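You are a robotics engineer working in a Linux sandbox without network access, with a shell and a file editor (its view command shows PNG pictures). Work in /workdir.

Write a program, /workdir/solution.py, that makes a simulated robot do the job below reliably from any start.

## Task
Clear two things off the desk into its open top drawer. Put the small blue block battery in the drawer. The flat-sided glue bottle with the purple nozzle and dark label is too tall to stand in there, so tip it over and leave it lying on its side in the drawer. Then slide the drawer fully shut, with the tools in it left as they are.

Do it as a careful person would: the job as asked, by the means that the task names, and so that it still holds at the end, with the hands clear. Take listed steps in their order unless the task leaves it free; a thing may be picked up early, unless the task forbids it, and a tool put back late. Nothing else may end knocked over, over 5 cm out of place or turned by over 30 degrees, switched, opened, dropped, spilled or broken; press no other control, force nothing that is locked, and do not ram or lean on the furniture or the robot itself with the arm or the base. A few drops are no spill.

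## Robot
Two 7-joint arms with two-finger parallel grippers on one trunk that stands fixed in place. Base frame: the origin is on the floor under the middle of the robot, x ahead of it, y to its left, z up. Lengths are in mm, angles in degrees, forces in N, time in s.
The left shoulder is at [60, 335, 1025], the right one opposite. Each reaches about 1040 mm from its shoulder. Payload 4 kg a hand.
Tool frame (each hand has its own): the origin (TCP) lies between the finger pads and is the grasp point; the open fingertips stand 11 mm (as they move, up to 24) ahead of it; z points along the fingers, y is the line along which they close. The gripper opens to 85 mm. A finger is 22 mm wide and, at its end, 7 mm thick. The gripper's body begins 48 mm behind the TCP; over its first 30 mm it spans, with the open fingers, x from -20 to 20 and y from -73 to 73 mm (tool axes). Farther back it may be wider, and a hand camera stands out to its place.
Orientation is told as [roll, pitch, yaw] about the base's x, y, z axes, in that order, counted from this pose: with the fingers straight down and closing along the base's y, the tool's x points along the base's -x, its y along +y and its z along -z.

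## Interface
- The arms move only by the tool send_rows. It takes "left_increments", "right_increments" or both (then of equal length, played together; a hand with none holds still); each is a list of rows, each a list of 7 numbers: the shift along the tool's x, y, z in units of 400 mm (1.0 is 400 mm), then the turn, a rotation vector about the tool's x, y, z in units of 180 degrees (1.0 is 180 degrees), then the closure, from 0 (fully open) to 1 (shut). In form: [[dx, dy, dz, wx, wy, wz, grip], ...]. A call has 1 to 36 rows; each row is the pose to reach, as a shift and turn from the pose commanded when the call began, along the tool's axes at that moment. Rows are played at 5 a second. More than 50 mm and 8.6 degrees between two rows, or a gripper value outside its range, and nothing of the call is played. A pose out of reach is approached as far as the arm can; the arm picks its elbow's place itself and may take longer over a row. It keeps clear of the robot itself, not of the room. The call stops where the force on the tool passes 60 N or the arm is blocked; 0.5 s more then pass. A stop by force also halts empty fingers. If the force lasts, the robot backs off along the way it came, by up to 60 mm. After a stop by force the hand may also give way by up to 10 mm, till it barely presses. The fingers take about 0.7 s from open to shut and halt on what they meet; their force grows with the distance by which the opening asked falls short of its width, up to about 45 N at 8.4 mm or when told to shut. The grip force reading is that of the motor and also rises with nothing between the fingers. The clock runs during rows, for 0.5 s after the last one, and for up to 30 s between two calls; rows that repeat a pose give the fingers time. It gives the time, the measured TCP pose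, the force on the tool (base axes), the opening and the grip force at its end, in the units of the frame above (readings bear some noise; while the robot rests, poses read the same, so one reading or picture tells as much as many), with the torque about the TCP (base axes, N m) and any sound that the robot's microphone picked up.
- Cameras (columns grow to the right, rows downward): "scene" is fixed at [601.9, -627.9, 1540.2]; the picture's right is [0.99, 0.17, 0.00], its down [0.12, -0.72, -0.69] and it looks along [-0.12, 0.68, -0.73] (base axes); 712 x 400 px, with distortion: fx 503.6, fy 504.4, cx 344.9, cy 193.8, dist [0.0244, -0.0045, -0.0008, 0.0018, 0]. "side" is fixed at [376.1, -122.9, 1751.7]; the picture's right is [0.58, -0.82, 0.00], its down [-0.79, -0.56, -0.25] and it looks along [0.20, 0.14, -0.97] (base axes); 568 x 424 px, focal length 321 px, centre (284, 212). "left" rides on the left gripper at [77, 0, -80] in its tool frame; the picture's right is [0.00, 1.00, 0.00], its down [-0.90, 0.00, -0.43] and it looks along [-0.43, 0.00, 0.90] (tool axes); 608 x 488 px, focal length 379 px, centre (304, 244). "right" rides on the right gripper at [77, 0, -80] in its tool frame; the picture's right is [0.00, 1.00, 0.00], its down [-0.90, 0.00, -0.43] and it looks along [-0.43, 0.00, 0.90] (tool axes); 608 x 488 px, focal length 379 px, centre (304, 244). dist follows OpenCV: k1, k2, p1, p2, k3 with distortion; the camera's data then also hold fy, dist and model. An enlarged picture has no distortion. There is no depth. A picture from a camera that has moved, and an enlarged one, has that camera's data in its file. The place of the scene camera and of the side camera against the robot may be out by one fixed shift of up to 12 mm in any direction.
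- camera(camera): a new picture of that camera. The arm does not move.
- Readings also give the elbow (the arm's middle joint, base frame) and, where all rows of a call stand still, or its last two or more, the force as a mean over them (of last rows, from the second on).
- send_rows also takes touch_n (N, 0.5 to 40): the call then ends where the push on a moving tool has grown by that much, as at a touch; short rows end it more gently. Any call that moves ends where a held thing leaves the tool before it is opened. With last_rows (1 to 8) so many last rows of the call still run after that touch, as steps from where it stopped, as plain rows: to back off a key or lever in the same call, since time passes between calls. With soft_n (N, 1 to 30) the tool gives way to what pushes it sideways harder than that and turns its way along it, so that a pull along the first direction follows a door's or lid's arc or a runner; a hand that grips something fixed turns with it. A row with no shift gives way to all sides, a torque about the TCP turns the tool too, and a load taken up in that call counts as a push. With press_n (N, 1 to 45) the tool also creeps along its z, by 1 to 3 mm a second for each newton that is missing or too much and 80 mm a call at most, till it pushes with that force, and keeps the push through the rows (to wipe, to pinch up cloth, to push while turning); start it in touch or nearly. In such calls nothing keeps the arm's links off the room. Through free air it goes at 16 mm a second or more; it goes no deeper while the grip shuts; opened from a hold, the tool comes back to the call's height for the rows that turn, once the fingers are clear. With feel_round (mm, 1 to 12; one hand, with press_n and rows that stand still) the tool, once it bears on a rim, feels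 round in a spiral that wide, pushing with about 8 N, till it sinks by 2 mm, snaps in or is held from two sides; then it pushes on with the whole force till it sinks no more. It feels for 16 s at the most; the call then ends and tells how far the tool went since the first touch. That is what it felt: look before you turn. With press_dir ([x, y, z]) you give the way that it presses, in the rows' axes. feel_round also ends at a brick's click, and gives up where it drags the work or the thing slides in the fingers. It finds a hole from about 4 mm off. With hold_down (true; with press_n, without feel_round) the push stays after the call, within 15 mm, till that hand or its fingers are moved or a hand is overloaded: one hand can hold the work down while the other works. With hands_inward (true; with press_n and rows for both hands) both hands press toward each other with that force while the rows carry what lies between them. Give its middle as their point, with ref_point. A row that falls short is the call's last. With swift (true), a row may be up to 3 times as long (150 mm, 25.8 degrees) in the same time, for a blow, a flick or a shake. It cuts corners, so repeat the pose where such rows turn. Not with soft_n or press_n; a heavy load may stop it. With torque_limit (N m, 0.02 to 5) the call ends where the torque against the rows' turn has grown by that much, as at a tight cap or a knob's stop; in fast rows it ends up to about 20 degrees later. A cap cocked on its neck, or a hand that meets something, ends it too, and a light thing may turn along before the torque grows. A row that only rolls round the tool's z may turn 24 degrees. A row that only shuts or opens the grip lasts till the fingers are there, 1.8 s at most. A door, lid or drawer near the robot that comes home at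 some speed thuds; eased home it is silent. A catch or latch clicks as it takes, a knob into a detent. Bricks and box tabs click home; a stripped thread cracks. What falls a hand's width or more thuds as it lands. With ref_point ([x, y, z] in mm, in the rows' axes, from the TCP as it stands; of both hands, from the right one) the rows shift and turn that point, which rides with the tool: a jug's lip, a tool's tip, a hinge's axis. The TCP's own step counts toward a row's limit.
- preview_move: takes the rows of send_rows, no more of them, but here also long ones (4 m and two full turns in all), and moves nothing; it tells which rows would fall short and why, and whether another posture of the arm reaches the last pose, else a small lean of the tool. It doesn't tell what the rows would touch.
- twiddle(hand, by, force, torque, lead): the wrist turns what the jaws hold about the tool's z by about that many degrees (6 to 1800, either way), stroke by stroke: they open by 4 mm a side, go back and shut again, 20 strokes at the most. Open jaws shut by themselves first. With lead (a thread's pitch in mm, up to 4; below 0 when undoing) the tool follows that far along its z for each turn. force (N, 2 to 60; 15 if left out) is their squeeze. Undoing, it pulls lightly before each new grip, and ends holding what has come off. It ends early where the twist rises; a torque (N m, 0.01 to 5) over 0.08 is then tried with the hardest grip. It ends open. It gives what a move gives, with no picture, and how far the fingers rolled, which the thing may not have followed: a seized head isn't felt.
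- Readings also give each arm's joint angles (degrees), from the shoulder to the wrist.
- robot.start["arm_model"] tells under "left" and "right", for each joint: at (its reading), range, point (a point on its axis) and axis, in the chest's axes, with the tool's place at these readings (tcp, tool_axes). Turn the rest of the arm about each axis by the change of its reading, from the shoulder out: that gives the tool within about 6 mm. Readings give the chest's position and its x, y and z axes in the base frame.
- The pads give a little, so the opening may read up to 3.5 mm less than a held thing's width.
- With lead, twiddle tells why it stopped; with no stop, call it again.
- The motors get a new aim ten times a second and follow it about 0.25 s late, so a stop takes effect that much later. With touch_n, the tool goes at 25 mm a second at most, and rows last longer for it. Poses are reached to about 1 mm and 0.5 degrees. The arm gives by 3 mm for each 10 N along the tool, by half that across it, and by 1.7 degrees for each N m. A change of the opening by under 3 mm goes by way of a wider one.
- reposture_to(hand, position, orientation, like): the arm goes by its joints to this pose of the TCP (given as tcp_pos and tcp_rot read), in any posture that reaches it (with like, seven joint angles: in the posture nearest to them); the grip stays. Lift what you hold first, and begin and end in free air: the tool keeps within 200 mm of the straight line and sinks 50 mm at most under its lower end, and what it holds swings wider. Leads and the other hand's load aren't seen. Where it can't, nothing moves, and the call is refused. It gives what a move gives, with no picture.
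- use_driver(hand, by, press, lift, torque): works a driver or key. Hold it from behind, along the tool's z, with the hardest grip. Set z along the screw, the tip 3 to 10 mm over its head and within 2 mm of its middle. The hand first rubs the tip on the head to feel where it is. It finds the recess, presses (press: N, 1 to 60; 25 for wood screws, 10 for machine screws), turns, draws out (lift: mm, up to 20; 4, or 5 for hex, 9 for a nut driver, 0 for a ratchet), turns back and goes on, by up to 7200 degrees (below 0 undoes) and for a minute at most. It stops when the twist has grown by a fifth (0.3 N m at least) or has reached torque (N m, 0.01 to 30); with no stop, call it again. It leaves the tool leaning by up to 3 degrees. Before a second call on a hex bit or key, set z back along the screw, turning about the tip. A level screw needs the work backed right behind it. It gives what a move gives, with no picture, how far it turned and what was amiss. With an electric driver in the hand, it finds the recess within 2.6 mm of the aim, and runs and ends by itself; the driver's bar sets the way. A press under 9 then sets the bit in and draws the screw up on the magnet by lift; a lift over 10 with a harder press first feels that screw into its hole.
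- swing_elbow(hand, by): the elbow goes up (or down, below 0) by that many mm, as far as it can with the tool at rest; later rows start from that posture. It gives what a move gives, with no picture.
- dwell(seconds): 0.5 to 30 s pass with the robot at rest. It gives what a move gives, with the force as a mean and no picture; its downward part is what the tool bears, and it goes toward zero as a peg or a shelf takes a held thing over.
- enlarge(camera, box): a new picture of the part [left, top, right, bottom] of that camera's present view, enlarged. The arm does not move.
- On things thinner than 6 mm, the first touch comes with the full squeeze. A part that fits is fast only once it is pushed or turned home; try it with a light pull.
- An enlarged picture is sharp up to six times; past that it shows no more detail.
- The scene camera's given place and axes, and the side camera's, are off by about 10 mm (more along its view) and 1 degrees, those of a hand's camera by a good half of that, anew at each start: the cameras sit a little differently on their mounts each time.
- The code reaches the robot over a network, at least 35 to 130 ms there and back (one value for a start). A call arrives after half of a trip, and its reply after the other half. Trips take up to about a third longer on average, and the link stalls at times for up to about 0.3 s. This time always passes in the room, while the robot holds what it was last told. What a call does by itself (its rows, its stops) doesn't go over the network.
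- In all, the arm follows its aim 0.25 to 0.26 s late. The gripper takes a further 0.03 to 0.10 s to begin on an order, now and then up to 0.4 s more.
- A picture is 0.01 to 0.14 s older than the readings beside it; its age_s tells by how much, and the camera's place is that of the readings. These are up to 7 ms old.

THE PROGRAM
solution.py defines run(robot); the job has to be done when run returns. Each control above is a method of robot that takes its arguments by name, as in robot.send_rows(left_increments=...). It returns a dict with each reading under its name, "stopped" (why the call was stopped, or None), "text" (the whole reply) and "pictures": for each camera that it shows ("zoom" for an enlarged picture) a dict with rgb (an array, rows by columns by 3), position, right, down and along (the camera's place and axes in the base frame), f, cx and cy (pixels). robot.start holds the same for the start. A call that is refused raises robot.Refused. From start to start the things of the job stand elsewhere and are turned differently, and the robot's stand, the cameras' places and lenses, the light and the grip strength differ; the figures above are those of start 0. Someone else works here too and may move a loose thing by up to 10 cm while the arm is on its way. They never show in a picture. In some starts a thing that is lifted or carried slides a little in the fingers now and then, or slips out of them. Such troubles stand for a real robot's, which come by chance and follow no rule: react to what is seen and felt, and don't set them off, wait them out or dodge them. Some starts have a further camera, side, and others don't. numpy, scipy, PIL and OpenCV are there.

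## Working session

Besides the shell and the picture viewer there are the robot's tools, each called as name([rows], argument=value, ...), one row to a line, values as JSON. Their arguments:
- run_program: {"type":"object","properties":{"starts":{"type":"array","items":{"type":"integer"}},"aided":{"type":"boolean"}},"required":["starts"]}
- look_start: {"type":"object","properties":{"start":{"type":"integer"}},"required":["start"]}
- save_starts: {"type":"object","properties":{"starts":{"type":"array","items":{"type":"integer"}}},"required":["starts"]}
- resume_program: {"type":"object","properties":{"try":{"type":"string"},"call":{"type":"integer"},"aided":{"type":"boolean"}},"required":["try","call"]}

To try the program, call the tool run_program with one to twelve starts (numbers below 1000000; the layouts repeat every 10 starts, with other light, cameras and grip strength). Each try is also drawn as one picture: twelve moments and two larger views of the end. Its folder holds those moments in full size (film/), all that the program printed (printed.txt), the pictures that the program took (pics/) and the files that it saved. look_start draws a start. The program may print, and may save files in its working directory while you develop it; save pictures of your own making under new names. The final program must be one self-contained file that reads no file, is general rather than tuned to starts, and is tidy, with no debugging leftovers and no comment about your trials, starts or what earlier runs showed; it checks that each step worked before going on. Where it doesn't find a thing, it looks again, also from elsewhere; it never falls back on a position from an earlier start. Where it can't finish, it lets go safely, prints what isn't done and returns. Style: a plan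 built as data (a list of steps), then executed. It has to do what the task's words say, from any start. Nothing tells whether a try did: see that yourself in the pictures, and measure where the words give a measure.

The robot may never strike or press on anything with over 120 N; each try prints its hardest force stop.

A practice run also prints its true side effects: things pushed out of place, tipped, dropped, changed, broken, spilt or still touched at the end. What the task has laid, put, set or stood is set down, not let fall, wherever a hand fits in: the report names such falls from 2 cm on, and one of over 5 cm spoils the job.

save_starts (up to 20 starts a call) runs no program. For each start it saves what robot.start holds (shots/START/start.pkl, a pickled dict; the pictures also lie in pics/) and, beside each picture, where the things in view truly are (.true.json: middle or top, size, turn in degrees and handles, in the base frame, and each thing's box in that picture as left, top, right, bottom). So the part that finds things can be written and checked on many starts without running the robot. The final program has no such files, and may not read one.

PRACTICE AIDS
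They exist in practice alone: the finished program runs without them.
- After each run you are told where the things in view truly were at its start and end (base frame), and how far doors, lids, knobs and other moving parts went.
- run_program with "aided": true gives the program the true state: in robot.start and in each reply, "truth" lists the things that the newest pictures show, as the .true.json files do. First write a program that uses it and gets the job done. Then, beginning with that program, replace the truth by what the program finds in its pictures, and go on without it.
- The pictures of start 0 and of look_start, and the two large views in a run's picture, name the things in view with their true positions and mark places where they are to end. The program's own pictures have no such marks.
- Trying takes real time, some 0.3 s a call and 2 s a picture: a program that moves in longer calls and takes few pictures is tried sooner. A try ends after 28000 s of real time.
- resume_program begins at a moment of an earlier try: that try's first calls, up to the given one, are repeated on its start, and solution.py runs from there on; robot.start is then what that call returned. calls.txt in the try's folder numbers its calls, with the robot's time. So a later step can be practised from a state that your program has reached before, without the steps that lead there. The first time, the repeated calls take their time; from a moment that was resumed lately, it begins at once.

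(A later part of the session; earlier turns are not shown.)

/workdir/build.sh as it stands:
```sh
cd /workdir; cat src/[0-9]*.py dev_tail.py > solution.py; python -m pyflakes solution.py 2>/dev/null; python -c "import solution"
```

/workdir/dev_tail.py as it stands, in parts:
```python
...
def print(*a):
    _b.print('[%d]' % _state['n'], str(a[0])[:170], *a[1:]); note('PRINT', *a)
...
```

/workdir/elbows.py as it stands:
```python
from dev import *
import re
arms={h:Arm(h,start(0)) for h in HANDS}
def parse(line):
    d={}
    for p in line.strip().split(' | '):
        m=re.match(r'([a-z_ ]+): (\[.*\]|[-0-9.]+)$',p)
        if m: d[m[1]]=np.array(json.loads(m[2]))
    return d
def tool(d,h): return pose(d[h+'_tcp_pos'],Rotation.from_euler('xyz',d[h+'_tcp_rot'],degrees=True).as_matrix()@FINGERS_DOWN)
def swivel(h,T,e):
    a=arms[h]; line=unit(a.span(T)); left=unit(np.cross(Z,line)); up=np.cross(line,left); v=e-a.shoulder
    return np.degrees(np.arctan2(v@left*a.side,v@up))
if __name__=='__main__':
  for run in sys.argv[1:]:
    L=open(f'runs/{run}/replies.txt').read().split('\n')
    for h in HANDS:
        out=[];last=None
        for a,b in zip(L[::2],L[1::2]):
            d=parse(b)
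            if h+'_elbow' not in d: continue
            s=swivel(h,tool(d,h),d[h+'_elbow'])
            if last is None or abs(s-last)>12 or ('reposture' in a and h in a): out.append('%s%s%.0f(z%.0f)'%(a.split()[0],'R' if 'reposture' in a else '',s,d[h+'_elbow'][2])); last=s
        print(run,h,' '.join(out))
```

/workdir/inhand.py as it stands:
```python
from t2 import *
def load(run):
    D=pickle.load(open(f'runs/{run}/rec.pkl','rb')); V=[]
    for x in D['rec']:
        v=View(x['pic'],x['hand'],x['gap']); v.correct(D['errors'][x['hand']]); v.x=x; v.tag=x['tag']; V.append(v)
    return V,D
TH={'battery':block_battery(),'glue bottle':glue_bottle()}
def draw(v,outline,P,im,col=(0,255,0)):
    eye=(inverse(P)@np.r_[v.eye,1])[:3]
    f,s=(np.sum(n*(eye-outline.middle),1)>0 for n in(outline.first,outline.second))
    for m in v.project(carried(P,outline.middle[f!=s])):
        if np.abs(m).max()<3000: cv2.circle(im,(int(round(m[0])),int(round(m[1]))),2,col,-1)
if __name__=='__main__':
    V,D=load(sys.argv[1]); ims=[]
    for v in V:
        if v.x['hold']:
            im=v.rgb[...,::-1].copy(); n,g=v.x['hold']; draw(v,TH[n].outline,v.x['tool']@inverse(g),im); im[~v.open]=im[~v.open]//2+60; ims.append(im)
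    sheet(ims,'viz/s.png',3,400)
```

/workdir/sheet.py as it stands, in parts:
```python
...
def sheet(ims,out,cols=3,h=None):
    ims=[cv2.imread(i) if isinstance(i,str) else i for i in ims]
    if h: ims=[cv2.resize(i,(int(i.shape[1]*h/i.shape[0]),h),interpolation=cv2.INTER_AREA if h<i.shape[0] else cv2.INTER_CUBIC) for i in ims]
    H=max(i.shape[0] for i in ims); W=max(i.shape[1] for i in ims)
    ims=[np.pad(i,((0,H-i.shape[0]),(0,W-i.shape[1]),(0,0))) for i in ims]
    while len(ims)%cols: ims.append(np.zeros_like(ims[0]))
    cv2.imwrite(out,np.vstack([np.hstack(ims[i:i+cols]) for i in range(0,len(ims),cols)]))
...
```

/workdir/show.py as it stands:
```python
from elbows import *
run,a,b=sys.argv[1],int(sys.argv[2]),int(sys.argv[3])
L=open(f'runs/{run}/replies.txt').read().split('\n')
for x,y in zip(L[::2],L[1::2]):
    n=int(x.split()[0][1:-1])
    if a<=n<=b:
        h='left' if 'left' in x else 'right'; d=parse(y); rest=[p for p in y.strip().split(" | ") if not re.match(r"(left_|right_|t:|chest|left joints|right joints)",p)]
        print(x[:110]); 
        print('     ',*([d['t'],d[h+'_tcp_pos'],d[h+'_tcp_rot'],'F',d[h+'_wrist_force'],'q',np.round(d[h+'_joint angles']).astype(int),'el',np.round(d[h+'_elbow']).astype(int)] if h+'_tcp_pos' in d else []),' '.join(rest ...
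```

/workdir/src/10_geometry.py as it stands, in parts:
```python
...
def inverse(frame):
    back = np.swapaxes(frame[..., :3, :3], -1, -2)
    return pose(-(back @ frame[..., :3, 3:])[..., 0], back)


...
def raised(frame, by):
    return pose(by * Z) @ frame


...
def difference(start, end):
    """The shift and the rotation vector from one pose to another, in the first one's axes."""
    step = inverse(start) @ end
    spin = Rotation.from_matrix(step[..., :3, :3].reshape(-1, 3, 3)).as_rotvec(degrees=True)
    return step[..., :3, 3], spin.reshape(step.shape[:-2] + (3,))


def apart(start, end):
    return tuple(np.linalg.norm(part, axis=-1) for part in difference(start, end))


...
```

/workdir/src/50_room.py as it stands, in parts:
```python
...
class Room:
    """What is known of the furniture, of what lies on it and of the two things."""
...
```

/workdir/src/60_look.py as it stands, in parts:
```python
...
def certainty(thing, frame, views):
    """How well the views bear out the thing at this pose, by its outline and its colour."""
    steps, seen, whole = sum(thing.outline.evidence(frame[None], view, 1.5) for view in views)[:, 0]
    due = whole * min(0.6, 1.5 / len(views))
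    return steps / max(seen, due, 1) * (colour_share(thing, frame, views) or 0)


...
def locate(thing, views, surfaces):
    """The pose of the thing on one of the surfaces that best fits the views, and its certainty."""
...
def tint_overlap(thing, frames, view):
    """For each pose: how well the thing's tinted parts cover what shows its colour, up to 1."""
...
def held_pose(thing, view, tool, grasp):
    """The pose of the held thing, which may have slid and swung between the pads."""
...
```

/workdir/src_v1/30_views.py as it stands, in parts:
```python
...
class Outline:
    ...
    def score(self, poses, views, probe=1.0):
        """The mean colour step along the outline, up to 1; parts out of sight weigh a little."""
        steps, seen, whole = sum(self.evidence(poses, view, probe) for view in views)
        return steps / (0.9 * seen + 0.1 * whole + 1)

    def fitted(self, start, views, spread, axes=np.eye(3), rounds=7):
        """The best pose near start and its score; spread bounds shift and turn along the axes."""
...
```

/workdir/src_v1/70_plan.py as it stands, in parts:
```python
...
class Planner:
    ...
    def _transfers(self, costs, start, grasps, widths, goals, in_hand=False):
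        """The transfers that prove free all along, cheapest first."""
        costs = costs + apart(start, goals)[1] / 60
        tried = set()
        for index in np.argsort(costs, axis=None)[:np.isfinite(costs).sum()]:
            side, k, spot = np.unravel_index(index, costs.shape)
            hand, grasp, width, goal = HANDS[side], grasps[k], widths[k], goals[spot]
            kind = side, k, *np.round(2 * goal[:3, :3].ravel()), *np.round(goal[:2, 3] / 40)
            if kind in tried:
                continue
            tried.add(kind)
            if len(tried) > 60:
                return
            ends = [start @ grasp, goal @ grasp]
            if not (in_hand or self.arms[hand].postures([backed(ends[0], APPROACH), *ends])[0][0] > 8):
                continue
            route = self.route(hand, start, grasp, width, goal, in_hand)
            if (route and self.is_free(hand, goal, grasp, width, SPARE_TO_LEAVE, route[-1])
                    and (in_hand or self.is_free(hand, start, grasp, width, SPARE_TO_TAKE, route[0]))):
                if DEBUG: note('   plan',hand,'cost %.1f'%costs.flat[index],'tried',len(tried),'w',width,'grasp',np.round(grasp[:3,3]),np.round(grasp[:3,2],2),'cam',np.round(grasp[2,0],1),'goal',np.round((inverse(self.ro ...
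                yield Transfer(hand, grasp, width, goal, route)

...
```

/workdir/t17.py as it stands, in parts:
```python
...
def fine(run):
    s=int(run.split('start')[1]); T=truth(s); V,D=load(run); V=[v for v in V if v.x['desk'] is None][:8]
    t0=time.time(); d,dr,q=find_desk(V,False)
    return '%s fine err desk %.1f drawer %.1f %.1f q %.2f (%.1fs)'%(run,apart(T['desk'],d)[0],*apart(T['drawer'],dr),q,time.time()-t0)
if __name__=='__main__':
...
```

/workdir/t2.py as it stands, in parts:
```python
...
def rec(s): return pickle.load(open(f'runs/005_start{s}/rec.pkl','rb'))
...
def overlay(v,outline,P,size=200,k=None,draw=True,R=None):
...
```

View /workdir/viz/s.png

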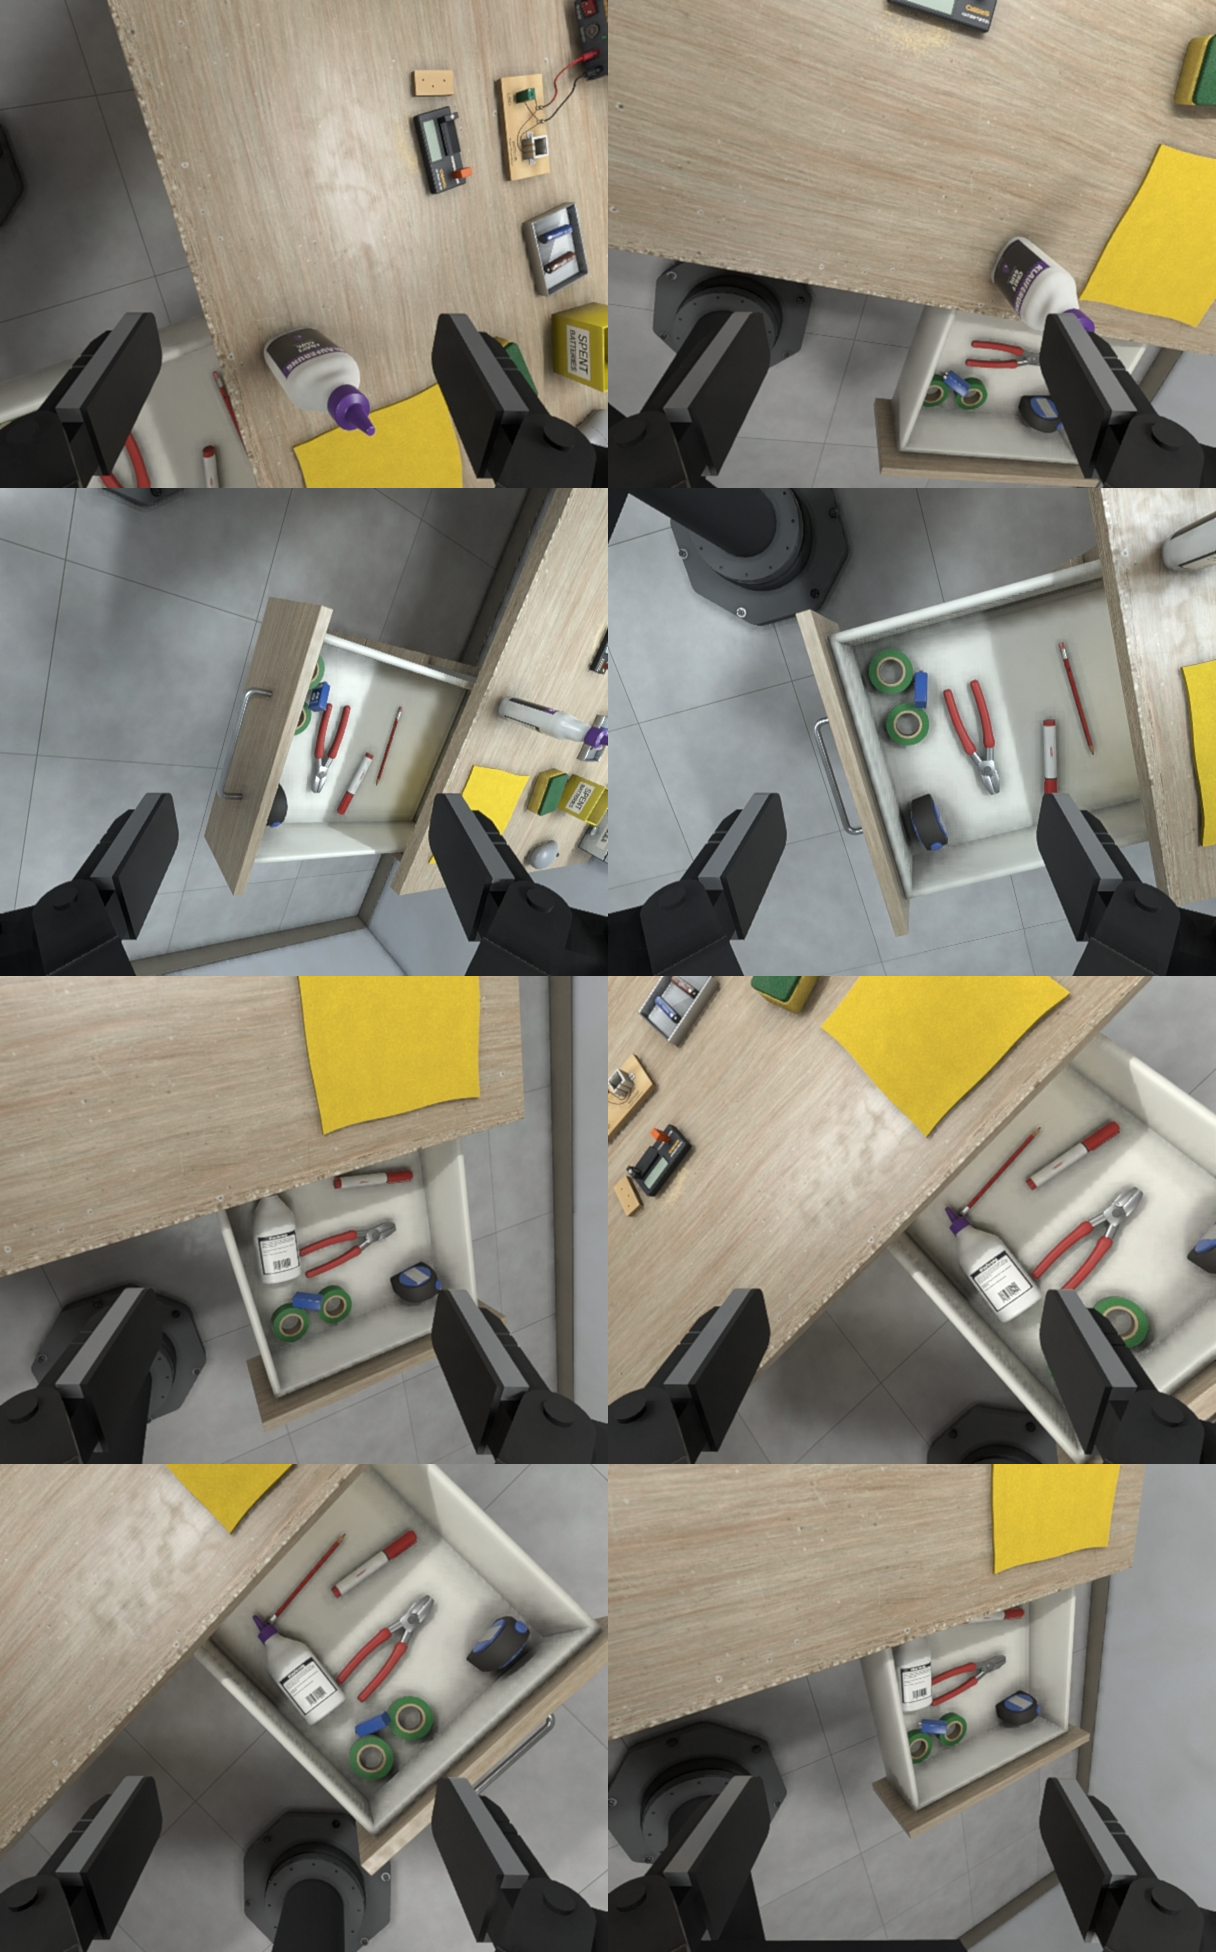

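```bash
cd /workdir && sh build.sh; cat dev.py | head -40; nproc; cat > t19.py <<'EOF'
from inhand import *
import glob,os
from multiprocessing import Pool
G=TH['glue bottle']
def one(run):
    try: V,D=load(run)
    except Exception as e: return []
    out=[]
    for v in V:
        if v.x.get('hold') and v.x['hold'][0]=='glue bottle':
            g=v.x['hold'][1]; t=v.x['tool']; t0=time.time()
            P=held_pose(G,v,t,g); d=difference(t@inverse(g),P)
            out.append((run,v.x['n'],round(v.gap),tint_overlap(G,P[None],v)[0],G.outline.score(P[None],[v],1.5)[0],np.r_[d],time.time()-t0))
    return out
if __name__=='__main__':
    runs=sorted(r for r in os.listdir('runs') if r[:3]>='008' and os.path.exists(f'runs/{r}/rec.pkl'))
    with Pool(4) as p: R=sum(p.map(one,runs),[])
    print(len(R),np.mean([r[-1] for r in R]))
    for r in R:
        if r[3]+r[4]<0.95 or np.abs(r[5]).max()>5: print(r[0],r[1],r[2],'%.2f %.2f'%r[3:5],np.round(r[5]))
    print(np.percentile([r[3] for r in R],[0,5,10,25,50]).round(2)*10,np.percentile([r[4] for r in R],[0,5,10,25,50]).round(2)*10)
EOF
OMP_NUM_THREADS=1 python t19.py
```

```text
import glob,pickle,json,time,sys,os
_src=''.join(open(f).read() for f in sorted(glob.glob('/workdir/src/[0-9]*.py')))
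DEBUG=True
note=print
exec(compile(_src,'all','exec'))
np.set_printoptions(precision=1,suppress=True,linewidth=200)
def truth(s):
    T={}
    for f in glob.glob(f'/workdir/shots/{s%10}/pics/*.true.json'):
        for t in json.load(open(f))['things']: T[t['name']]=t
    f=T['top desk drawer floor']; F=pose(f['top'])@yawed(f['yaw']+90)
    out={'desk':F@pose((50,0,156)),'drawer':F@pose((-210,0,156))}
    for n,k in(('battery','block battery'),('bottle','glue bottle')): out[n]=pose(T[k]['centre'])@yawed(T[k]['yaw'])
    return out
def start(s): return pickle.load(open(f'/workdir/shots/{s}/start.pkl','rb'))
def startviews(s): return [View(p,c if c in HANDS else None) for c,p in start(s)['pictures'].items()]
2
118 3.4411127486471402
008_start5 131 65 0.01 0.61 [-0. -2.  1.  2. -1. -0.]
008_start5 134 65 0.01 0.58 [ 0.  7. -5.  0.  2. -0.]
008_start5 136 65 0.00 0.56 [ 0. 15.  0. -0.  0.  0.]
008_start5 139 65 0.00 0.64 [2. 8. 1. 1. 5. 0.]
008_start5 141 65 0.01 0.58 [ 1. -0. -2. -3.  3.  0.]
008_start6 102 65 0.00 0.75 [ 0.  0. -1.  0.  1. -0.]
008_start6 104 65 0.00 0.73 [ 0.  1. -1.  0.  0.  0.]
008_start6 106 65 0.00 0.71 [ 0.  2. -1.  0.  0.  0.]
008_start7 114 66 0.00 0.80 [ 0. -1. -0. -0. -0.  0.]
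008_start7 116 65 0.00 0.75 [ 0.  5. -3. -0. -1.  0.]
008_start7 118 65 0.00 0.76 [ 0.  5. -3.  0. -1.  0.]
008_start8 107 65 0.31 0.59 [-0.  0. -0.  0. -0. -0.]
009_start13 131 66 0.62 0.68 [  0.   1. -14.   0.  -0.   0.]
009_start14 100 65 0.26 0.70 [ 0. -4.  2.  5.  0. -0.]
009_start14 105 65 0.25 0.66 [-0. -0. -0.  0. -0. -0.]
009_start15 91 44 0.52 0.44 [-11.   5. -14.  10.  -5.  -0.]
009_start15 94 35 0.52 0.45 [  3.   0. -31.   0.   0.   0.]
009_start15 97 35 0.52 0.43 [-0.  0. -0.  0.  0.  0.]
009_start15 126 65 0.00 0.66 [-0.  1. -0.  0. -0. -0.]
009_start15 128 65 0.03 0.63 [-0.  5. -2. -1. -0.  0.]
009_start15 130 65 0.03 0.55 [-0.  5. -2. -1. -0. -0.]
009_start17 141 65 0.00 0.83 [ -0.   2. -22.  -0.   0.   0.]
009_start17 144 65 0.00 0.80 [ 0. -0. -0. -0. -0. -0.]
009_start17 146 65 0.00 0.80 [ 0.  0.  1. -0. -0. -0.]
009_start17 148 65 0.00 0.77 [-0. -0.  0. -0.  0.  0.]
009_start20 145 65 0.33 0.49 [-0.  0.  2.  0. -0. -0.]
012_start16 112 65 0.00 0.79 [-0.  1. -2. -0. -0.  0.]
012_start16 114 65 0.00 0.75 [-0. -1. -2. -0. -0. -0.]
012_start16 116 65 0.00 0.72 [-0. -0. -3. -0. -0. -0.]
012_start17 99 65 0.00 0.78 [-0. -2. -2.  1.  1. -0.]
013_start21 165 65 0.73 0.50 [  0.   0. -20.   1.  -1.  -0.]
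013_start21 168 64 0.75 0.47 [ -0.   1. -17.   0.   0.   0.]
013_start21 199 65 0.00 0.64 [-0. -1.  0.  2. -1. -0.]
013_start21 201 65 0.00 0.66 [-0. -0.  2.  1. -1.  0.]
013_start21 203 65 0.00 0.57 [ 0. -4. -1. -1.  0.  0.]
013_start22 102 41 0.58 0.61 [  2.   0. -20.   1.  -0.  -0.]
013_start22 166 65 0.74 0.53 [ -0.   4. -15.   1.   0.  -0.]
013_start22 199 65 0.84 0.51 [  0.  -4. -20.  -2.  -0.  -0.]
013_start22 231 66 0.49 0.52 [  0. -14.  -1.  -1.   0.  -0.]
013_start25 140 40 0.00 0.37 [-3. -0.  2. -1.  1. -0.]
013_start25 143 40 0.00 0.50 [-11.  -0.  30.   0.  -1.   0.]
013_start25 146 40 0.00 0.50 [ 1. -0. -0.  0. -0. -0.]
013_start25 149 40 0.00 0.54 [-3. -0. 11.  1. -0. -0.]
013_start25 153 42 0.00 0.52 [ 0.  1.  0. -2.  0.  0.]
013_start25 206 65 0.08 0.74 [ 0. -2. -1. -0.  0.  0.]
013_start25 208 65 0.09 0.75 [ 0. -1.  1.  0.  0.  0.]
013_start26 129 65 0.00 0.77 [-0.  1.  1. -0. -0.  0.]
013_start27 187 65 0.45 0.65 [-0.  7. -6.  0.  0. -0.]
013_start29 177 65 0.01 0.71 [ 0.  1.  0. -0.  0. -0.]
013_start29 179 65 0.00 0.61 [-1. -1.  1.  1. -2. -0.]
013_start29 181 65 0.00 0.30 [-0. -4. 20. -0. -0.  0.]
[0.  0.  0.  0.1 4.6] [3.  4.7 5.1 5.8 6.5]
```

```bash
cd /workdir && sed -n '/^\[17[0-9]\]/,$p' runs/013_start29/log.txt | cut -c1-200 | head -30; grep -n "moved" -B6 runs/013_start29/log.txt runs/013_start27/log.txt | cut -c1-170; python inhand.py 013_start29
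```

```text
[171]   confirm glue bottle seen 1.00 sight True fit 0.82 colour 0.606060606060606 [0.6 0.1]
[173]   confirm glue bottle seen 1.00 sight True fit 0.79 colour 0.5387205387205386 [1.4 0.3]
[175] took glue bottle ('left w66 grasp [  0.  -4. -13.] [0.  1.  0.3] cam -1.0 goal [ -81.   94. -135.] [-0. -1.  0.] lift 45', 65.2, 41.7)
[177]   slid False [ 0.   0.6  0.4 -0.1  0.1 -0. ] gap 65.2
[179]   slid False [-0.5 -1.2  0.9  1.2 -2.3 -0.1] gap 65.2
[181]   slid True [-0.1 -3.6 19.9 -0.4 -0.3  0. ] gap 65.2
[181] reroute False left w66 grasp [  0.  -4. -13.] [0.  1.  0.3] cam -1.0 goal [ -81.   94. -135.] [-0. -1.  0.] lift 45 10
[182] lowered [-0.1 -0.7  0.7]
[185] delivered glue bottle fell False [559.3 -76.6 615.2] [  0.  -10.   -0.1]
[193] locate glue bottle 2 0.73 [556.6 -76.5 615.1] [ -0. -10.   0.] [2.8 0.4]
[194] REFUSED reposture_to the robot refused reposture_to: it found no way there; nothing moved
[194]   reposture left False
[194] REFUSED reposture_to the robot refused reposture_to: it found no way there; nothing moved
[194]   reposture left False
[195]   reposture left True
[204] slid drawer False 78.5
[209]   reposture right True
[218] slid drawer False 22.5
[223]   reposture left True
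[234] slid drawer True 1.1
[237] PRINT Done.
[237] cpu 107 t 552.1
runs/013_start29/log.txt-45-[141] locate glue bottle 2 0.80 [753.2 -19.8 771.1] [ 6.4 -7.7  0. ] [48.3 54.4]
runs/013_start29/log.txt-46-[144]   reposture right True
runs/013_start29/log.txt-47-[148]   reposture left True
runs/013_start29/log.txt-48-[152]   confirm glue bottle seen 1.00 sight True fit 0.82 colour 1 [2.2 0.2]
runs/013_start29/log.txt-49-[154]   confirm glue bottle seen 1.00 sight True fit 0.82 colour 0.606060606060606 [2.  0.1]
runs/013_start29/log.txt-50-[163] locate glue bottle 2 0.77 [751.2 -19.  771.1] [ 6.4 -7.7  0. ] [2.1 0.2]
runs/013_start29/log.txt:51:[163] PRINT lay the glue bottle in the drawer: the glue bottle seemed to have been moved
--
runs/013_start29/log.txt-58-[179]   slid False [-0.5 -1.2  0.9  1.2 -2.3 -0.1] gap 65.2
runs/013_start29/log.txt-59-[181]   slid True [-0.1 -3.6 19.9 -0.4 -0.3  0. ] gap 65.2
runs/013_start29/log.txt-60-[181] reroute False left w66 grasp [  0.  -4. -13.] [0.  1.  0.3] cam -1.0 goal [ -81.   94. -135.] [-0. -1.  0.] lift 45 10
runs/013_start29/log.txt-61-[182] lowered [-0.1 -0.7  0.7]
runs/013_start29/log.txt-62-[185] delivered glue bottle fell False [559.3 -76.6 615.2] [  0.  -10.   -0.1]
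runs/013_start29/log.txt-63-[193] locate glue bottle 2 0.73 [556.6 -76.5 615.1] [ -0. -10.   0.] [2.8 0.4]
runs/013_start29/log.txt:64:[194] REFUSED reposture_to the robot refused reposture_to: it found no way there; nothing moved
runs/013_start29/log.txt-65-[194]   reposture left False
runs/013_start29/log.txt:66:[194] REFUSED reposture_to the robot refused reposture_to: it found no way there; nothing moved
--
runs/013_start27/log.txt-7-[32]   reposture left True
runs/013_start27/log.txt-8-[41] slid drawer False 369.7
runs/013_start27/log.txt-9-[55] widened 369.2 best bottle room 18.4
runs/013_start27/log.txt-10-[55] FAULT shift battery 53
runs/013_start27/log.txt-11-[57]   reposture left True
runs/013_start27/log.txt-12-[68] locate battery 2 0.62 [481.2 769.5 773.2] [ 0.  0. 10.] [53.2 12.4]
runs/013_start27/log.txt:13:[68] PRINT put the battery in the drawer: the battery seemed to have been moved
--
runs/013_start27/log.txt-41-[145] PRINT carrying the glue bottle: dropped on purpose
runs/013_start27/log.txt-42-[149] delivered glue bottle fell True [541.1 420.  630.8] [ 5.2 -8.1  2.8]
runs/013_start27/log.txt-43-[156] locate glue bottle 2 0.44 [475.8 389.3 615.7] [ 6. -8.  0.] [73.8 17.7]
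runs/013_start27/log.txt-44-[158]   reposture left True
runs/013_start27/log.txt-45-[162]   confirm glue bottle seen 0.00 sight True fit 0.00 colour None [4.2 3.1]
runs/013_start27/log.txt-46-[171] locate glue bottle 2 0.60 [470.  381.5 615.7] [ 6.8 -7.4  0. ] [  9.8 180. ]
runs/013_start27/log.txt:47:[171] PRINT lay the glue bottle in the drawer: the glue bottle seemed to have been moved
```

View /workdir/viz/s.png

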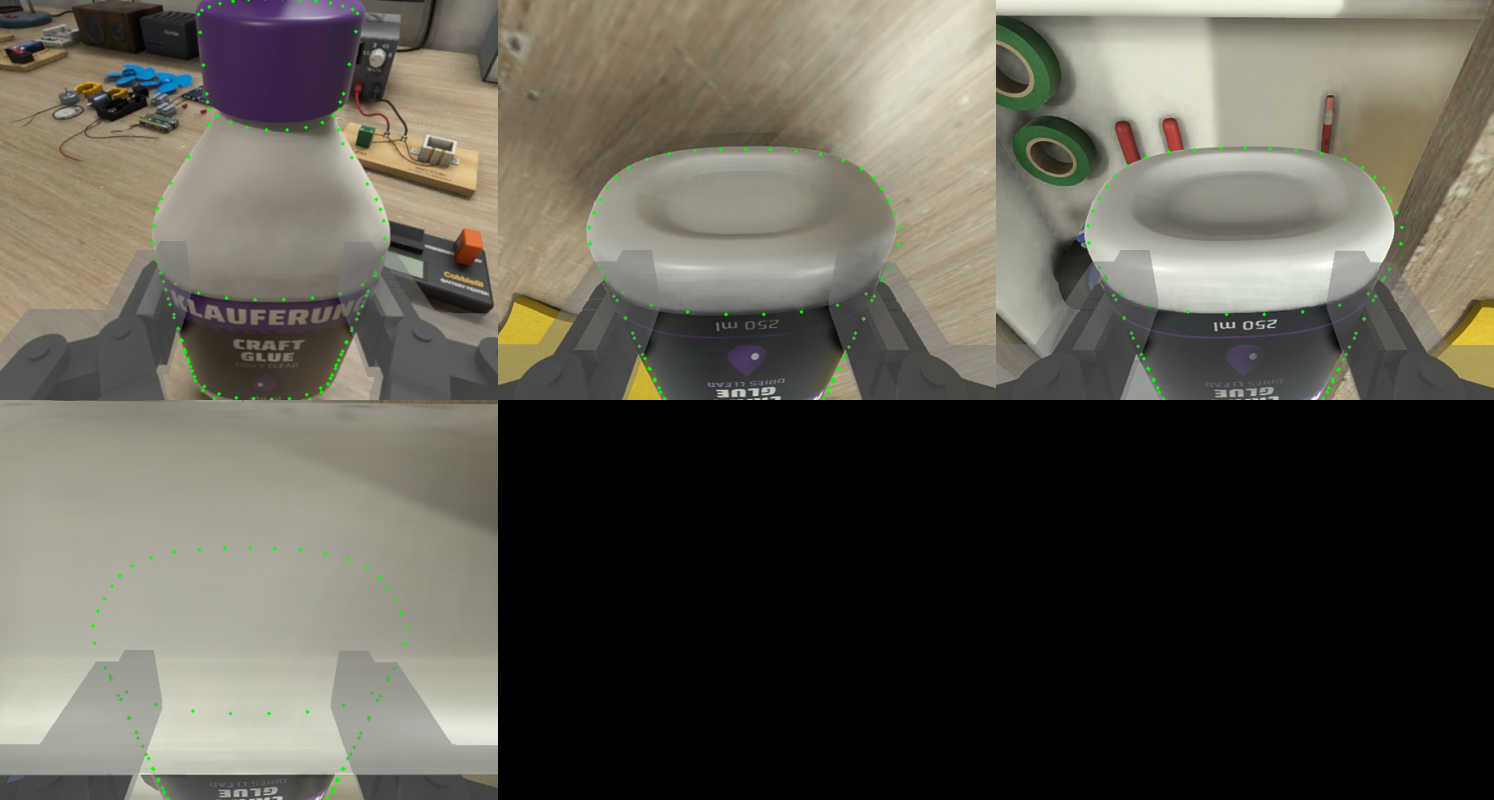

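```bash
cd /workdir && for f in runs/0{08,09,11,12,13}*/log.txt; do grep -q "left the tool" $f && { echo == $f; grep -A2 "left the tool" $f | cut -c1-50,120-215 | cut -c1-150; }; done; for f in runs/0{08,09,12,13}*/log.txt; do grep -H "fell True" $f | cut -c1-120; done | head -40
```

```text
== runs/008_start7/log.txt
[66] PRINT carrying the battery: the left hand wasft the tool; the commanded pose is now the measured one
[70] delivered battery fell True [637.2 447.2 771.
[77] locate battery 2 0.63 [677.8 555.4 771.9] [ 0
== runs/009_start13/log.txt
[135] PRINT carrying the glue bottle: the right hahing left the tool; the commanded pose is now the measured one
[139] delivered glue bottle fell True [729.2 -20.2
[146] locate glue bottle 2 0.75 [784.1   2.6 771.6
== runs/009_start16/log.txt
[80] PRINT carrying the battery: the left hand wast the tool; the commanded pose is now the measured one
[84] delivered battery fell True [610.6 202.8 774.
[91] locate battery 2 0.66 [582.9 306.4 760.5] [ 6
== runs/012_start17/log.txt
[100] PRINT carrying the glue bottle: the left hanng left the tool; the commanded pose is now the measured one
[104] delivered glue bottle fell True [567.6 478.4
[111] locate glue bottle 2 0.75 [554.5 485.4 773.5
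== runs/013_start24/log.txt
[164] PRINT carrying the glue bottle: the left hanng left the tool; the commanded pose is now the measured one
[168] delivered glue bottle fell True [639.4 -30.8
[175] locate glue bottle 2 0.39 [580.  -74.1 616. 
== runs/013_start25/log.txt
[181] PRINT carrying the glue bottle: the right hahing left the tool; the commanded pose is now the measured one
[185] delivered glue bottle fell True [714.9  -5.8
[192] locate glue bottle 2 0.73 [780.5  79.5 772.1
runs/008_start7/log.txt:[70] delivered battery fell True [637.2 447.2 771.9] [-0. -0. 10.]
runs/009_start13/log.txt:[139] delivered glue bottle fell True [729.2 -20.2 798.1] [ 4.8 -7.7  4.2]
runs/009_start16/log.txt:[84] delivered battery fell True [610.6 202.8 774.3] [ 0.1  0.  10. ]
runs/012_start17/log.txt:[104] delivered glue bottle fell True [567.6 478.4 806.5] [ 4.3 -6.3  6.5]
runs/013_start21/log.txt:[143] delivered battery fell True [ 479.5 -138.9  617.1] [-0. -0. 10.]
runs/013_start21/log.txt:[178] delivered glue bottle fell True [698.  -22.8 785.6] [-0.1 -9.8  1.8]
runs/013_start22/log.txt:[139] delivered battery fell True [704.9 -68.6 773.4] [ 0. -0. 10.]
runs/013_start22/log.txt:[206] delivered glue bottle fell True [704.3 -45.2 792.6] [-0.1 -9.5  3.3]
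runs/013_start24/log.txt:[83] delivered battery fell True [769.7  38.6 773.5] [ 0.  0. 10.]
runs/013_start24/log.txt:[142] delivered glue bottle fell True [712.9  90.9 810.1] [ 5.8 -4.7  6.7]
runs/013_start24/log.txt:[168] delivered glue bottle fell True [639.4 -30.8 616.1] [ 5.3 -8.5 -0. ]
runs/013_start25/log.txt:[86] delivered battery fell True [564.7 -85.5 617.7] [-0. -0. 10.]
runs/013_start25/log.txt:[185] delivered glue bottle fell True [714.9  -5.8 809.4] [-2.8  6.5  7.1]
runs/013_start26/log.txt:[136] delivered glue bottle fell True [726.9  49.7 791.5] [-8.9 -3.5  3. ]
runs/013_start27/log.txt:[88] delivered battery fell True [582.2 338.6 617.2] [ 0.  0. 10.]
runs/013_start27/log.txt:[149] delivered glue bottle fell True [541.1 420.  630.8] [ 5.2 -8.1  2.8]
runs/013_start28/log.txt:[90] delivered battery fell True [551.   49.1 617.6] [ 0.1 -0.  10. ]
runs/013_start28/log.txt:[147] delivered glue bottle fell True [631.6   0.9 621.5] [-6.3  7.7  1. ]
runs/013_start29/log.txt:[75] delivered battery fell True [ 420.8 -197.5  616.6] [-0.  0. 10.]
runs/013_start29/log.txt:[134] delivered glue bottle fell True [723.1 -14.5 808.5] [ 3.5 -6.7  6.5]
```

```bash
cd /workdir && sed -n '/^\[15[0-9]\]/,$p' runs/013_start24/log.txt | cut -c1-200 | head -30; python show.py 013_start24 158 168; grep -n "thud\|left the" runs/013_start24/calls.txt | head; tail -3 runs/013_start24/calls.txt;  tail -2 runs/013_start24/replies.txt | cut -c1-100
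```

```text
[151]   reposture left True
[155]   confirm glue bottle seen 1.00 sight True fit 0.75 colour 1 [0.2 0.1]
[157]   confirm glue bottle seen 0.99 sight True fit 0.82 colour 1 [0.3 0. ]
[159]   confirm glue bottle seen 0.89 sight True fit 0.75 colour 1 [0.5 0. ]
[161] took glue bottle ('left w66 grasp [0. 4. 7.] [-0.  -1.   0.3] cam 1.0 goal [ -75.   86. -135.] [ 0.5 -0.9  0. ] lift 46', 64.8, 27.1)
[163]   slid False [-0.  -0.1  1.4  0.1  0.3  0. ] gap 64.8
[164] PRINT carrying the glue bottle: the left hand was stopped on its way: stopped in row 12 (left hand): the held thing left the tool; the commanded pose is now the measured one
[168] delivered glue bottle fell True [639.4 -30.8 616.1] [ 5.3 -8.5 -0. ]
[175] locate glue bottle 2 0.39 [580.  -74.1 616. ] [ 3.1 -9.5  0. ] [73.5 13.9]
[183] locate glue bottle 4 0.68 [603.3 -71.6 616. ] [  0.8 -10.    0. ] [ 54.5 179.8]
[183] took glue bottle None
[187]   reposture left True
[196] slid drawer False 51.7
[199]   reposture left True
[210] slid drawer True -0.2
[213] PRINT Done.
[213] cpu 95 t 513.4
[158] send_rows move<follow<_follow1<take<stow {'left_increments': 6} 
      373.5 [746.4 112.7 825.9] [  0.   14.5 140. ] F [ 0.6 -0.6  0.3] q [14 58 -1 54 -6 54 28] el [ 406  245 1246] 
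[159] camera picture<_snap2<take<stow<succeeds {'camera': 'left'} 
      taken
[160] send_rows move<follow<_follow1<take<stow {'left_increments': 8, 'touch_n': 5} 
      377.3 [756.7 104.9 774.8] [ -0.3  15.2 139.4] F [0.1 0.4 0.3] q [15 63 -2 53 -6 50 29] el [ 422  242 1214] 
[161] send_rows set_gap<take<stow<succeeds<run {'left_increments': 3} 
      379.0 [756.6 104.9 775.1] [ -0.3  15.2 139.4] F [ 0.2 -0.3  1. ] q [15 63 -2 53 -6 50 29] el [ 422  242 1214] 
[162] send_rows move<follow<_follow1<carry<deliver {'left_increments': 5} 
      380.6 [756.2 104.5 794.9] [  0.2  15.  139.6] F [ 0.7 -0.6 -2.2] q [14 62 -2 52 -6 53 29] el [ 422  243 1220] 
[163] camera picture<_snap2<has_slid<carry<deliver {'camera': 'left'} 
      taken
[164] send_rows move<follow<_follow1<carry<deliver {'left_increments': 13} 
      385.9 [642.5 -37.2 794.4] [ -0.2  14.9 121.7] F [ 0.1 -0.7  0.5] q [27 56 -4 65 -5 45 33] el [ 372  174 1260] heard: thud stopped in row 12 (left hand): the held thing left the tool; the commanded pose is now the measured one
[165] send_rows set_gap<is_holding<deliver<stow<succeeds {'left_increments': 3} 
      387.2 [643.1 -36.7 794.6] [ -0.3  14.8 121.8] F [-0.1  0.3 -0.6] q [27 56 -4 65 -5 45 32] el [ 372  174 1260] 
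[166] send_rows set_gap<is_holding<deliver<stow<succeeds {'left_increments': 3} 
      388.4 [643.1 -36.7 794.7] [ -0.3  14.8 121.8] F [-1.  -0.6  0.4] q [27 56 -4 65 -5 45 32] el [ 372  174 1260] 
[167] send_rows set_gap<deliver<stow<succeeds<run {'left_increments': 3} 
      390.1 [643.1 -36.7 794.7] [ -0.3  14.8 121.8] F [-0.6  0.8 -0.6] q [27 56 -4 65 -5 45 32] el [ 372  174 1260] 
[168] send_rows move<follow<_follow1<deliver<stow {'left_increments': 19} 
      394.7 [ 643.1  -34.7 1040.3] [  0.   15.  121.9] F [ 0.8 -0.1 -0.1] q [27 46 -4 40 -4 81 29] el [ 331  195 1320] 
211 509.0 s send_rows
212 509.2 s preview_move
213 513.4 s send_rows
[213] send_rows move<follow<_follow1<travel<park {'left_increments': 18} 
    t: 513.4 | left_tcp_pos: [381.6, 479.9, 1095.5] | left_tcp_rot: [-0.3, 0.1, 50.2] | left_wrist_f
```

```bash
cd /workdir && cat > solution.py <<'EOF'
def run(robot):
    robot.camera(camera="left")
    robot.dwell(seconds=1)
EOF
```

```text
(no output)
```

resume_program(try="013_start24", call=183)

```text
start 24: the program ran to its end; ended at 411 s after 2 calls; force stops 0; side effects: none; picture: runs/014_start24/film.png
truly, at the start (base frame, mm): block battery middle [908.0, 327.0, 774.0], turned -161.0 degrees; top desk drawer floor top [640.0, -120.0, 594.0], turned -90.0 degrees; glue bottle middle [741.0, 415.0, 837.0], turned 134.0 degrees; top desk drawer middle [643.0, -120.0, 621.0], slid to 300.0 (shut 0.0, open 380.0); tape measure middle [505.0, -230.0, 627.0], turned -82.0 degrees; insulating tape middle [515.0, -75.0, 603.0], turned -50.0 degrees; pliers middle [597.0, -131.0, 602.0], turned -86.0 degrees; microfibre cloth middle [842.0, -182.0, 753.0]; insulating tape middle [510.0, 0.0, 603.0], turned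 -90.0 degrees; marker pen middle [700.0, -195.0, 603.0], turned -100.0 degrees; pencil middle [760.0, -110.0, 598.0], turned -85.0 degrees
truly, at the end (base frame, mm): block battery middle [524.0, 10.0, 618.0], turned -90.0 degrees; top desk drawer floor top [570.0, -120.0, 594.0], turned -90.0 degrees; glue bottle middle [601.0, -93.0, 615.0], turned -178.0 degrees; top desk drawer middle [574.0, -120.0, 621.0], slid to 369.7 (shut 0.0, open 380.0); microfibre cloth middle [842.0, -182.0, 753.0]
truly, parts that move: top desk drawer slides from 0 (shut) to 380 (open) mm: 300 at the start, 300 to 369.7 on the way, 369.7 at the end; tester slider slides from 0 (shut) to 14 (open) mm: -0 at the start, -0 to -0 on the way, -0 at the end; sprung jaw slides from 0 (shut) to 3 (open) mm: -0 at the start, -0 to -0 on the way, -0 at the end
```

```bash
cd /workdir && sh build.sh; cat t16.py; cat > t20.py <<'EOF'
from t15 import *
cases=[('013_start26',0,(102,105)),('013_start26',0,(102,105,110,113)),('013_start26',1,(140,143,146,149))]
for run in sorted(r for r in os.listdir('runs') if r[:3]=='013'):
    L=open(f'runs/{run}/log.txt').read().split('\n')
    for i,l in enumerate(L):
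        if 'fell True' in l and run!='013_start26':
            n=int(l[1:l.index(']')]); k=0 if 'battery' in l else 1
            m=[x for x in L[i+1:i+4] if 'locate' in x]; m=m[0:1] if len(m)<2 or 'locate' not in L[i+2] else m[1:2]
            cases.append((run,k,range(n,int(m[0][1:m[0].index(']')])+1)))
def askew(thing,flat,views):
    fits=[thing.outline.fitted(raised(flat,up),views,(6,6,8,16,16,10),rounds=10) for up in (0,15)]
    rough=max(fits,key=lambda f:f[1])[0]
    return thing.outline.fitted(rough,views,(1.5,1.5,2,5,5,4),rounds=6)
ims=[]
for run,k,ns in cases:
    V,D=load(run); W=[v for v in V if v.x['n'] in ns]; R=Room([]); R.desk=W[0].x['desk']; R.drawer=W[0].x['drawer']
    T=list(TH.values())[k]; t0=time.time()
    P,c=locate(T,W,(R.desk_top,R.drawer_floor)); t1=time.time()
    Q,s=askew(T,P,W); t2=time.time()
    print(run,T.name,len(W),'flat %.2f free %.2f'%(c,certainty(T,Q,W)),P[:3,3],Q[:3,3]-P[:3,3],'turn %.0f'%apart(P,Q)[1],'%.1f %.1f'%(t1-t0,t2-t1))
    if certainty(T,Q,W)>c+0.03:
        for v in (W+W)[:4]: ims.append(overlay(v,T.outline,Q,250))
sheet(ims,'viz/s.png',4)
EOF
python t20.py
```

```text
from t15 import *
G=glue_bottle()
# hand against the bottle itself
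dense=np.vstack([lofted([(z,33,21,2.7) for z in np.linspace(-59.5,33,30)]+[(42, 30.3, 20.2, 2.6),(50, 24.8, 17.3, 2.4), (60, 17.5, 14.5, 2.2), (69, 12.8, 12.5, 2)]+[(z,14.1,14.1,2) for z in (72,77,83,88)]+[(91+6*k,*[6.6-.8*k]*2,2) for k in range(5)],range(0,360,10)).reshape(-1,3)])
body = [((-20, -40, -100), (20, 40, -48)), ((-55, -18, -119), (-30, 18, -82)),((66, -13, -114), (99, 13, -82)), ((35, -47, -165), (80, 47, -140))]
seen=set()
for g,w in zip(G.grasps,G.widths):
    p=carried(inverse(g),dense); d=[np.linalg.norm(np.maximum(np.maximum(np.subtract(lo,p),p-np.array(hi)),0),axis=1).min() for lo,hi in body]
    k=(w,round(np.degrees(np.arcsin(-g[2,2]))),round(g[2,3]),g[2,0]>0)
    if k not in seen and min(d)<12: print(k,np.round(d))
    seen.add(k)
rng=np.random.default_rng(0)
stats={}
for s in list(range(11,19))+[20]:
    R,arms,B,G,V=rebuild(f'009_start{s}',62); later=[v for v in V if v.x['desk'] is not None]; p0=later[0].x['poses']
    for th,P0 in zip((B,G),p0):
      for kind in ('moved','fallen'):
        for n in range(30):
            B.pose,G.pose=p0
            if kind=='moved':
                a=rng.uniform(0,6.3); r=rng.uniform(40,100); th.pose=pose((r*np.cos(a),r*np.sin(a),0))@P0@yawed(rng.uniform(-30,30))
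            else:
                gate=(R.desk@(50,100,0,1))[:3]; u=rng.uniform(0,1); spot=P0[:3,3]*(1-u)+gate*u+np.r_[rng.normal(0,45,2),0]; spot[2]=R.desk[2,3]
                th.pose=pose(spot)@yawed(rng.uniform(0,360))@th.rests[rng.integers(1,3)]
            if not R.desk_top.holds(th.pose[:3,3],15): continue
            if room_over(R.desk[2,3],R.obstacles(th),th.pose[None],th.surface)[0]<2: continue
            if th is B: G.pose=None
            res=[]; Q=th.pose
            for tw in (0,15,-15,25,-25):
                th.pose=pose(Q[:3,3])@yawed(tw)@pose(-Q[:3,3])@Q
                res.append(len(Planner(R,arms,th)._takings()[1])>0)
                if res[-1]: break
            if not any(res): print(s,th.name,kind,Q[:3,3],Q[:3,2],'room %.0f'%room_over(R.desk[2,3],R.obstacles(th),Q[None],th.surface)[0],'dist %.0f'%min(np.hypot(*(Q[:2,3]-a.shoulder[:2])) for a in arms.values()))
            stats.setdefault((th.name,kind),[]).append((res[0],any(res[:3]),any(res)))
for k,v in stats.items(): print(k,len(v),np.mean(v,0)*100)
013_start26 battery 2 flat 0.52 free 0.56 [ 568.2 -133.   603.2] [-0.  -0.3 -0.4] turn 24 0.3 0.4
013_start26 battery 4 flat 0.45 free 0.69 [ 570.8 -115.2  607.5] [-0.1 -1.2 10.7] turn 31 1.0 1.1
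013_start26 glue bottle 4 flat 0.38 free 0.38 [634.2 -18.9 615.5] [-0.1  0.2  0.9] turn 1 1.5 2.0
013_start21 battery 2 flat 0.72 free 0.75 [ 479.2 -105.3  603.3] [-0.3 -0.5  2.1] turn 14 0.4 0.4
013_start21 glue bottle 2 flat 0.69 free 0.55 [709.5 -22.7 771.5] [ 3.8 -1.8  4.7] turn 38 0.9 1.0
013_start22 battery 4 flat 0.68 free 0.68 [611.6 -13.6 603.6] [-0.1  0.   0.1] turn 4 1.0 0.9
013_start22 glue bottle 2 flat 0.71 free 0.57 [715.  -28.1 771.9] [ 3.6 -1.7  5.6] turn 38 0.6 1.3
013_start24 battery 2 flat 0.57 free 0.58 [767.1  37.3 773.5] [ 0.5 -0.6 -1. ] turn 3 0.4 0.5
013_start24 glue bottle 2 flat 0.58 free 0.62 [751.  108.7 772. ] [-0.2 -0.5 -0.3] turn 3 0.6 1.1
013_start24 glue bottle 4 flat 0.68 free 0.69 [603.3 -71.6 616. ] [ 1.4  0.2 -1.8] turn 3 1.2 2.4
013_start25 battery 2 flat 0.57 free 0.59 [565.3 -84.5 617.6] [ 0.4  0.3 -1.3] turn 2 0.4 0.5
013_start25 glue bottle 2 flat 0.73 free 0.75 [780.5  79.5 772.1] [-0.4 -0.1  0.1] turn 3 0.7 1.4
013_start27 battery 4 flat 0.29 free 0.31 [559.8 449.1 607.7] [ 0.7  0.5 -1.4] turn 13 0.7 0.9
013_start27 glue bottle 2 flat 0.44 free 0.67 [475.8 389.3 615.7] [-7.7 -9.7 -1.4] turn 8 0.8 1.2
013_start28 battery 2 flat 0.56 free 0.56 [549.4  41.4 617.6] [-0.2  0.  -0.1] turn 1 0.5 0.5
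013_start28 glue bottle 2 flat 0.49 free 0.50 [613.8 -85.6 616.1] [-1.3  1.7  7.4] turn 18 0.9 1.1
013_start29 battery 2 flat 0.53 free 0.54 [ 418.3 -199.1  616.6] [-0.1 -0.5 -0.1] turn 3 0.3 0.5
013_start29 glue bottle 2 flat 0.80 free 0.81 [753.2 -19.8 771.1] [-0.2 -0.3  0.1] turn 3 0.7 1.0
```

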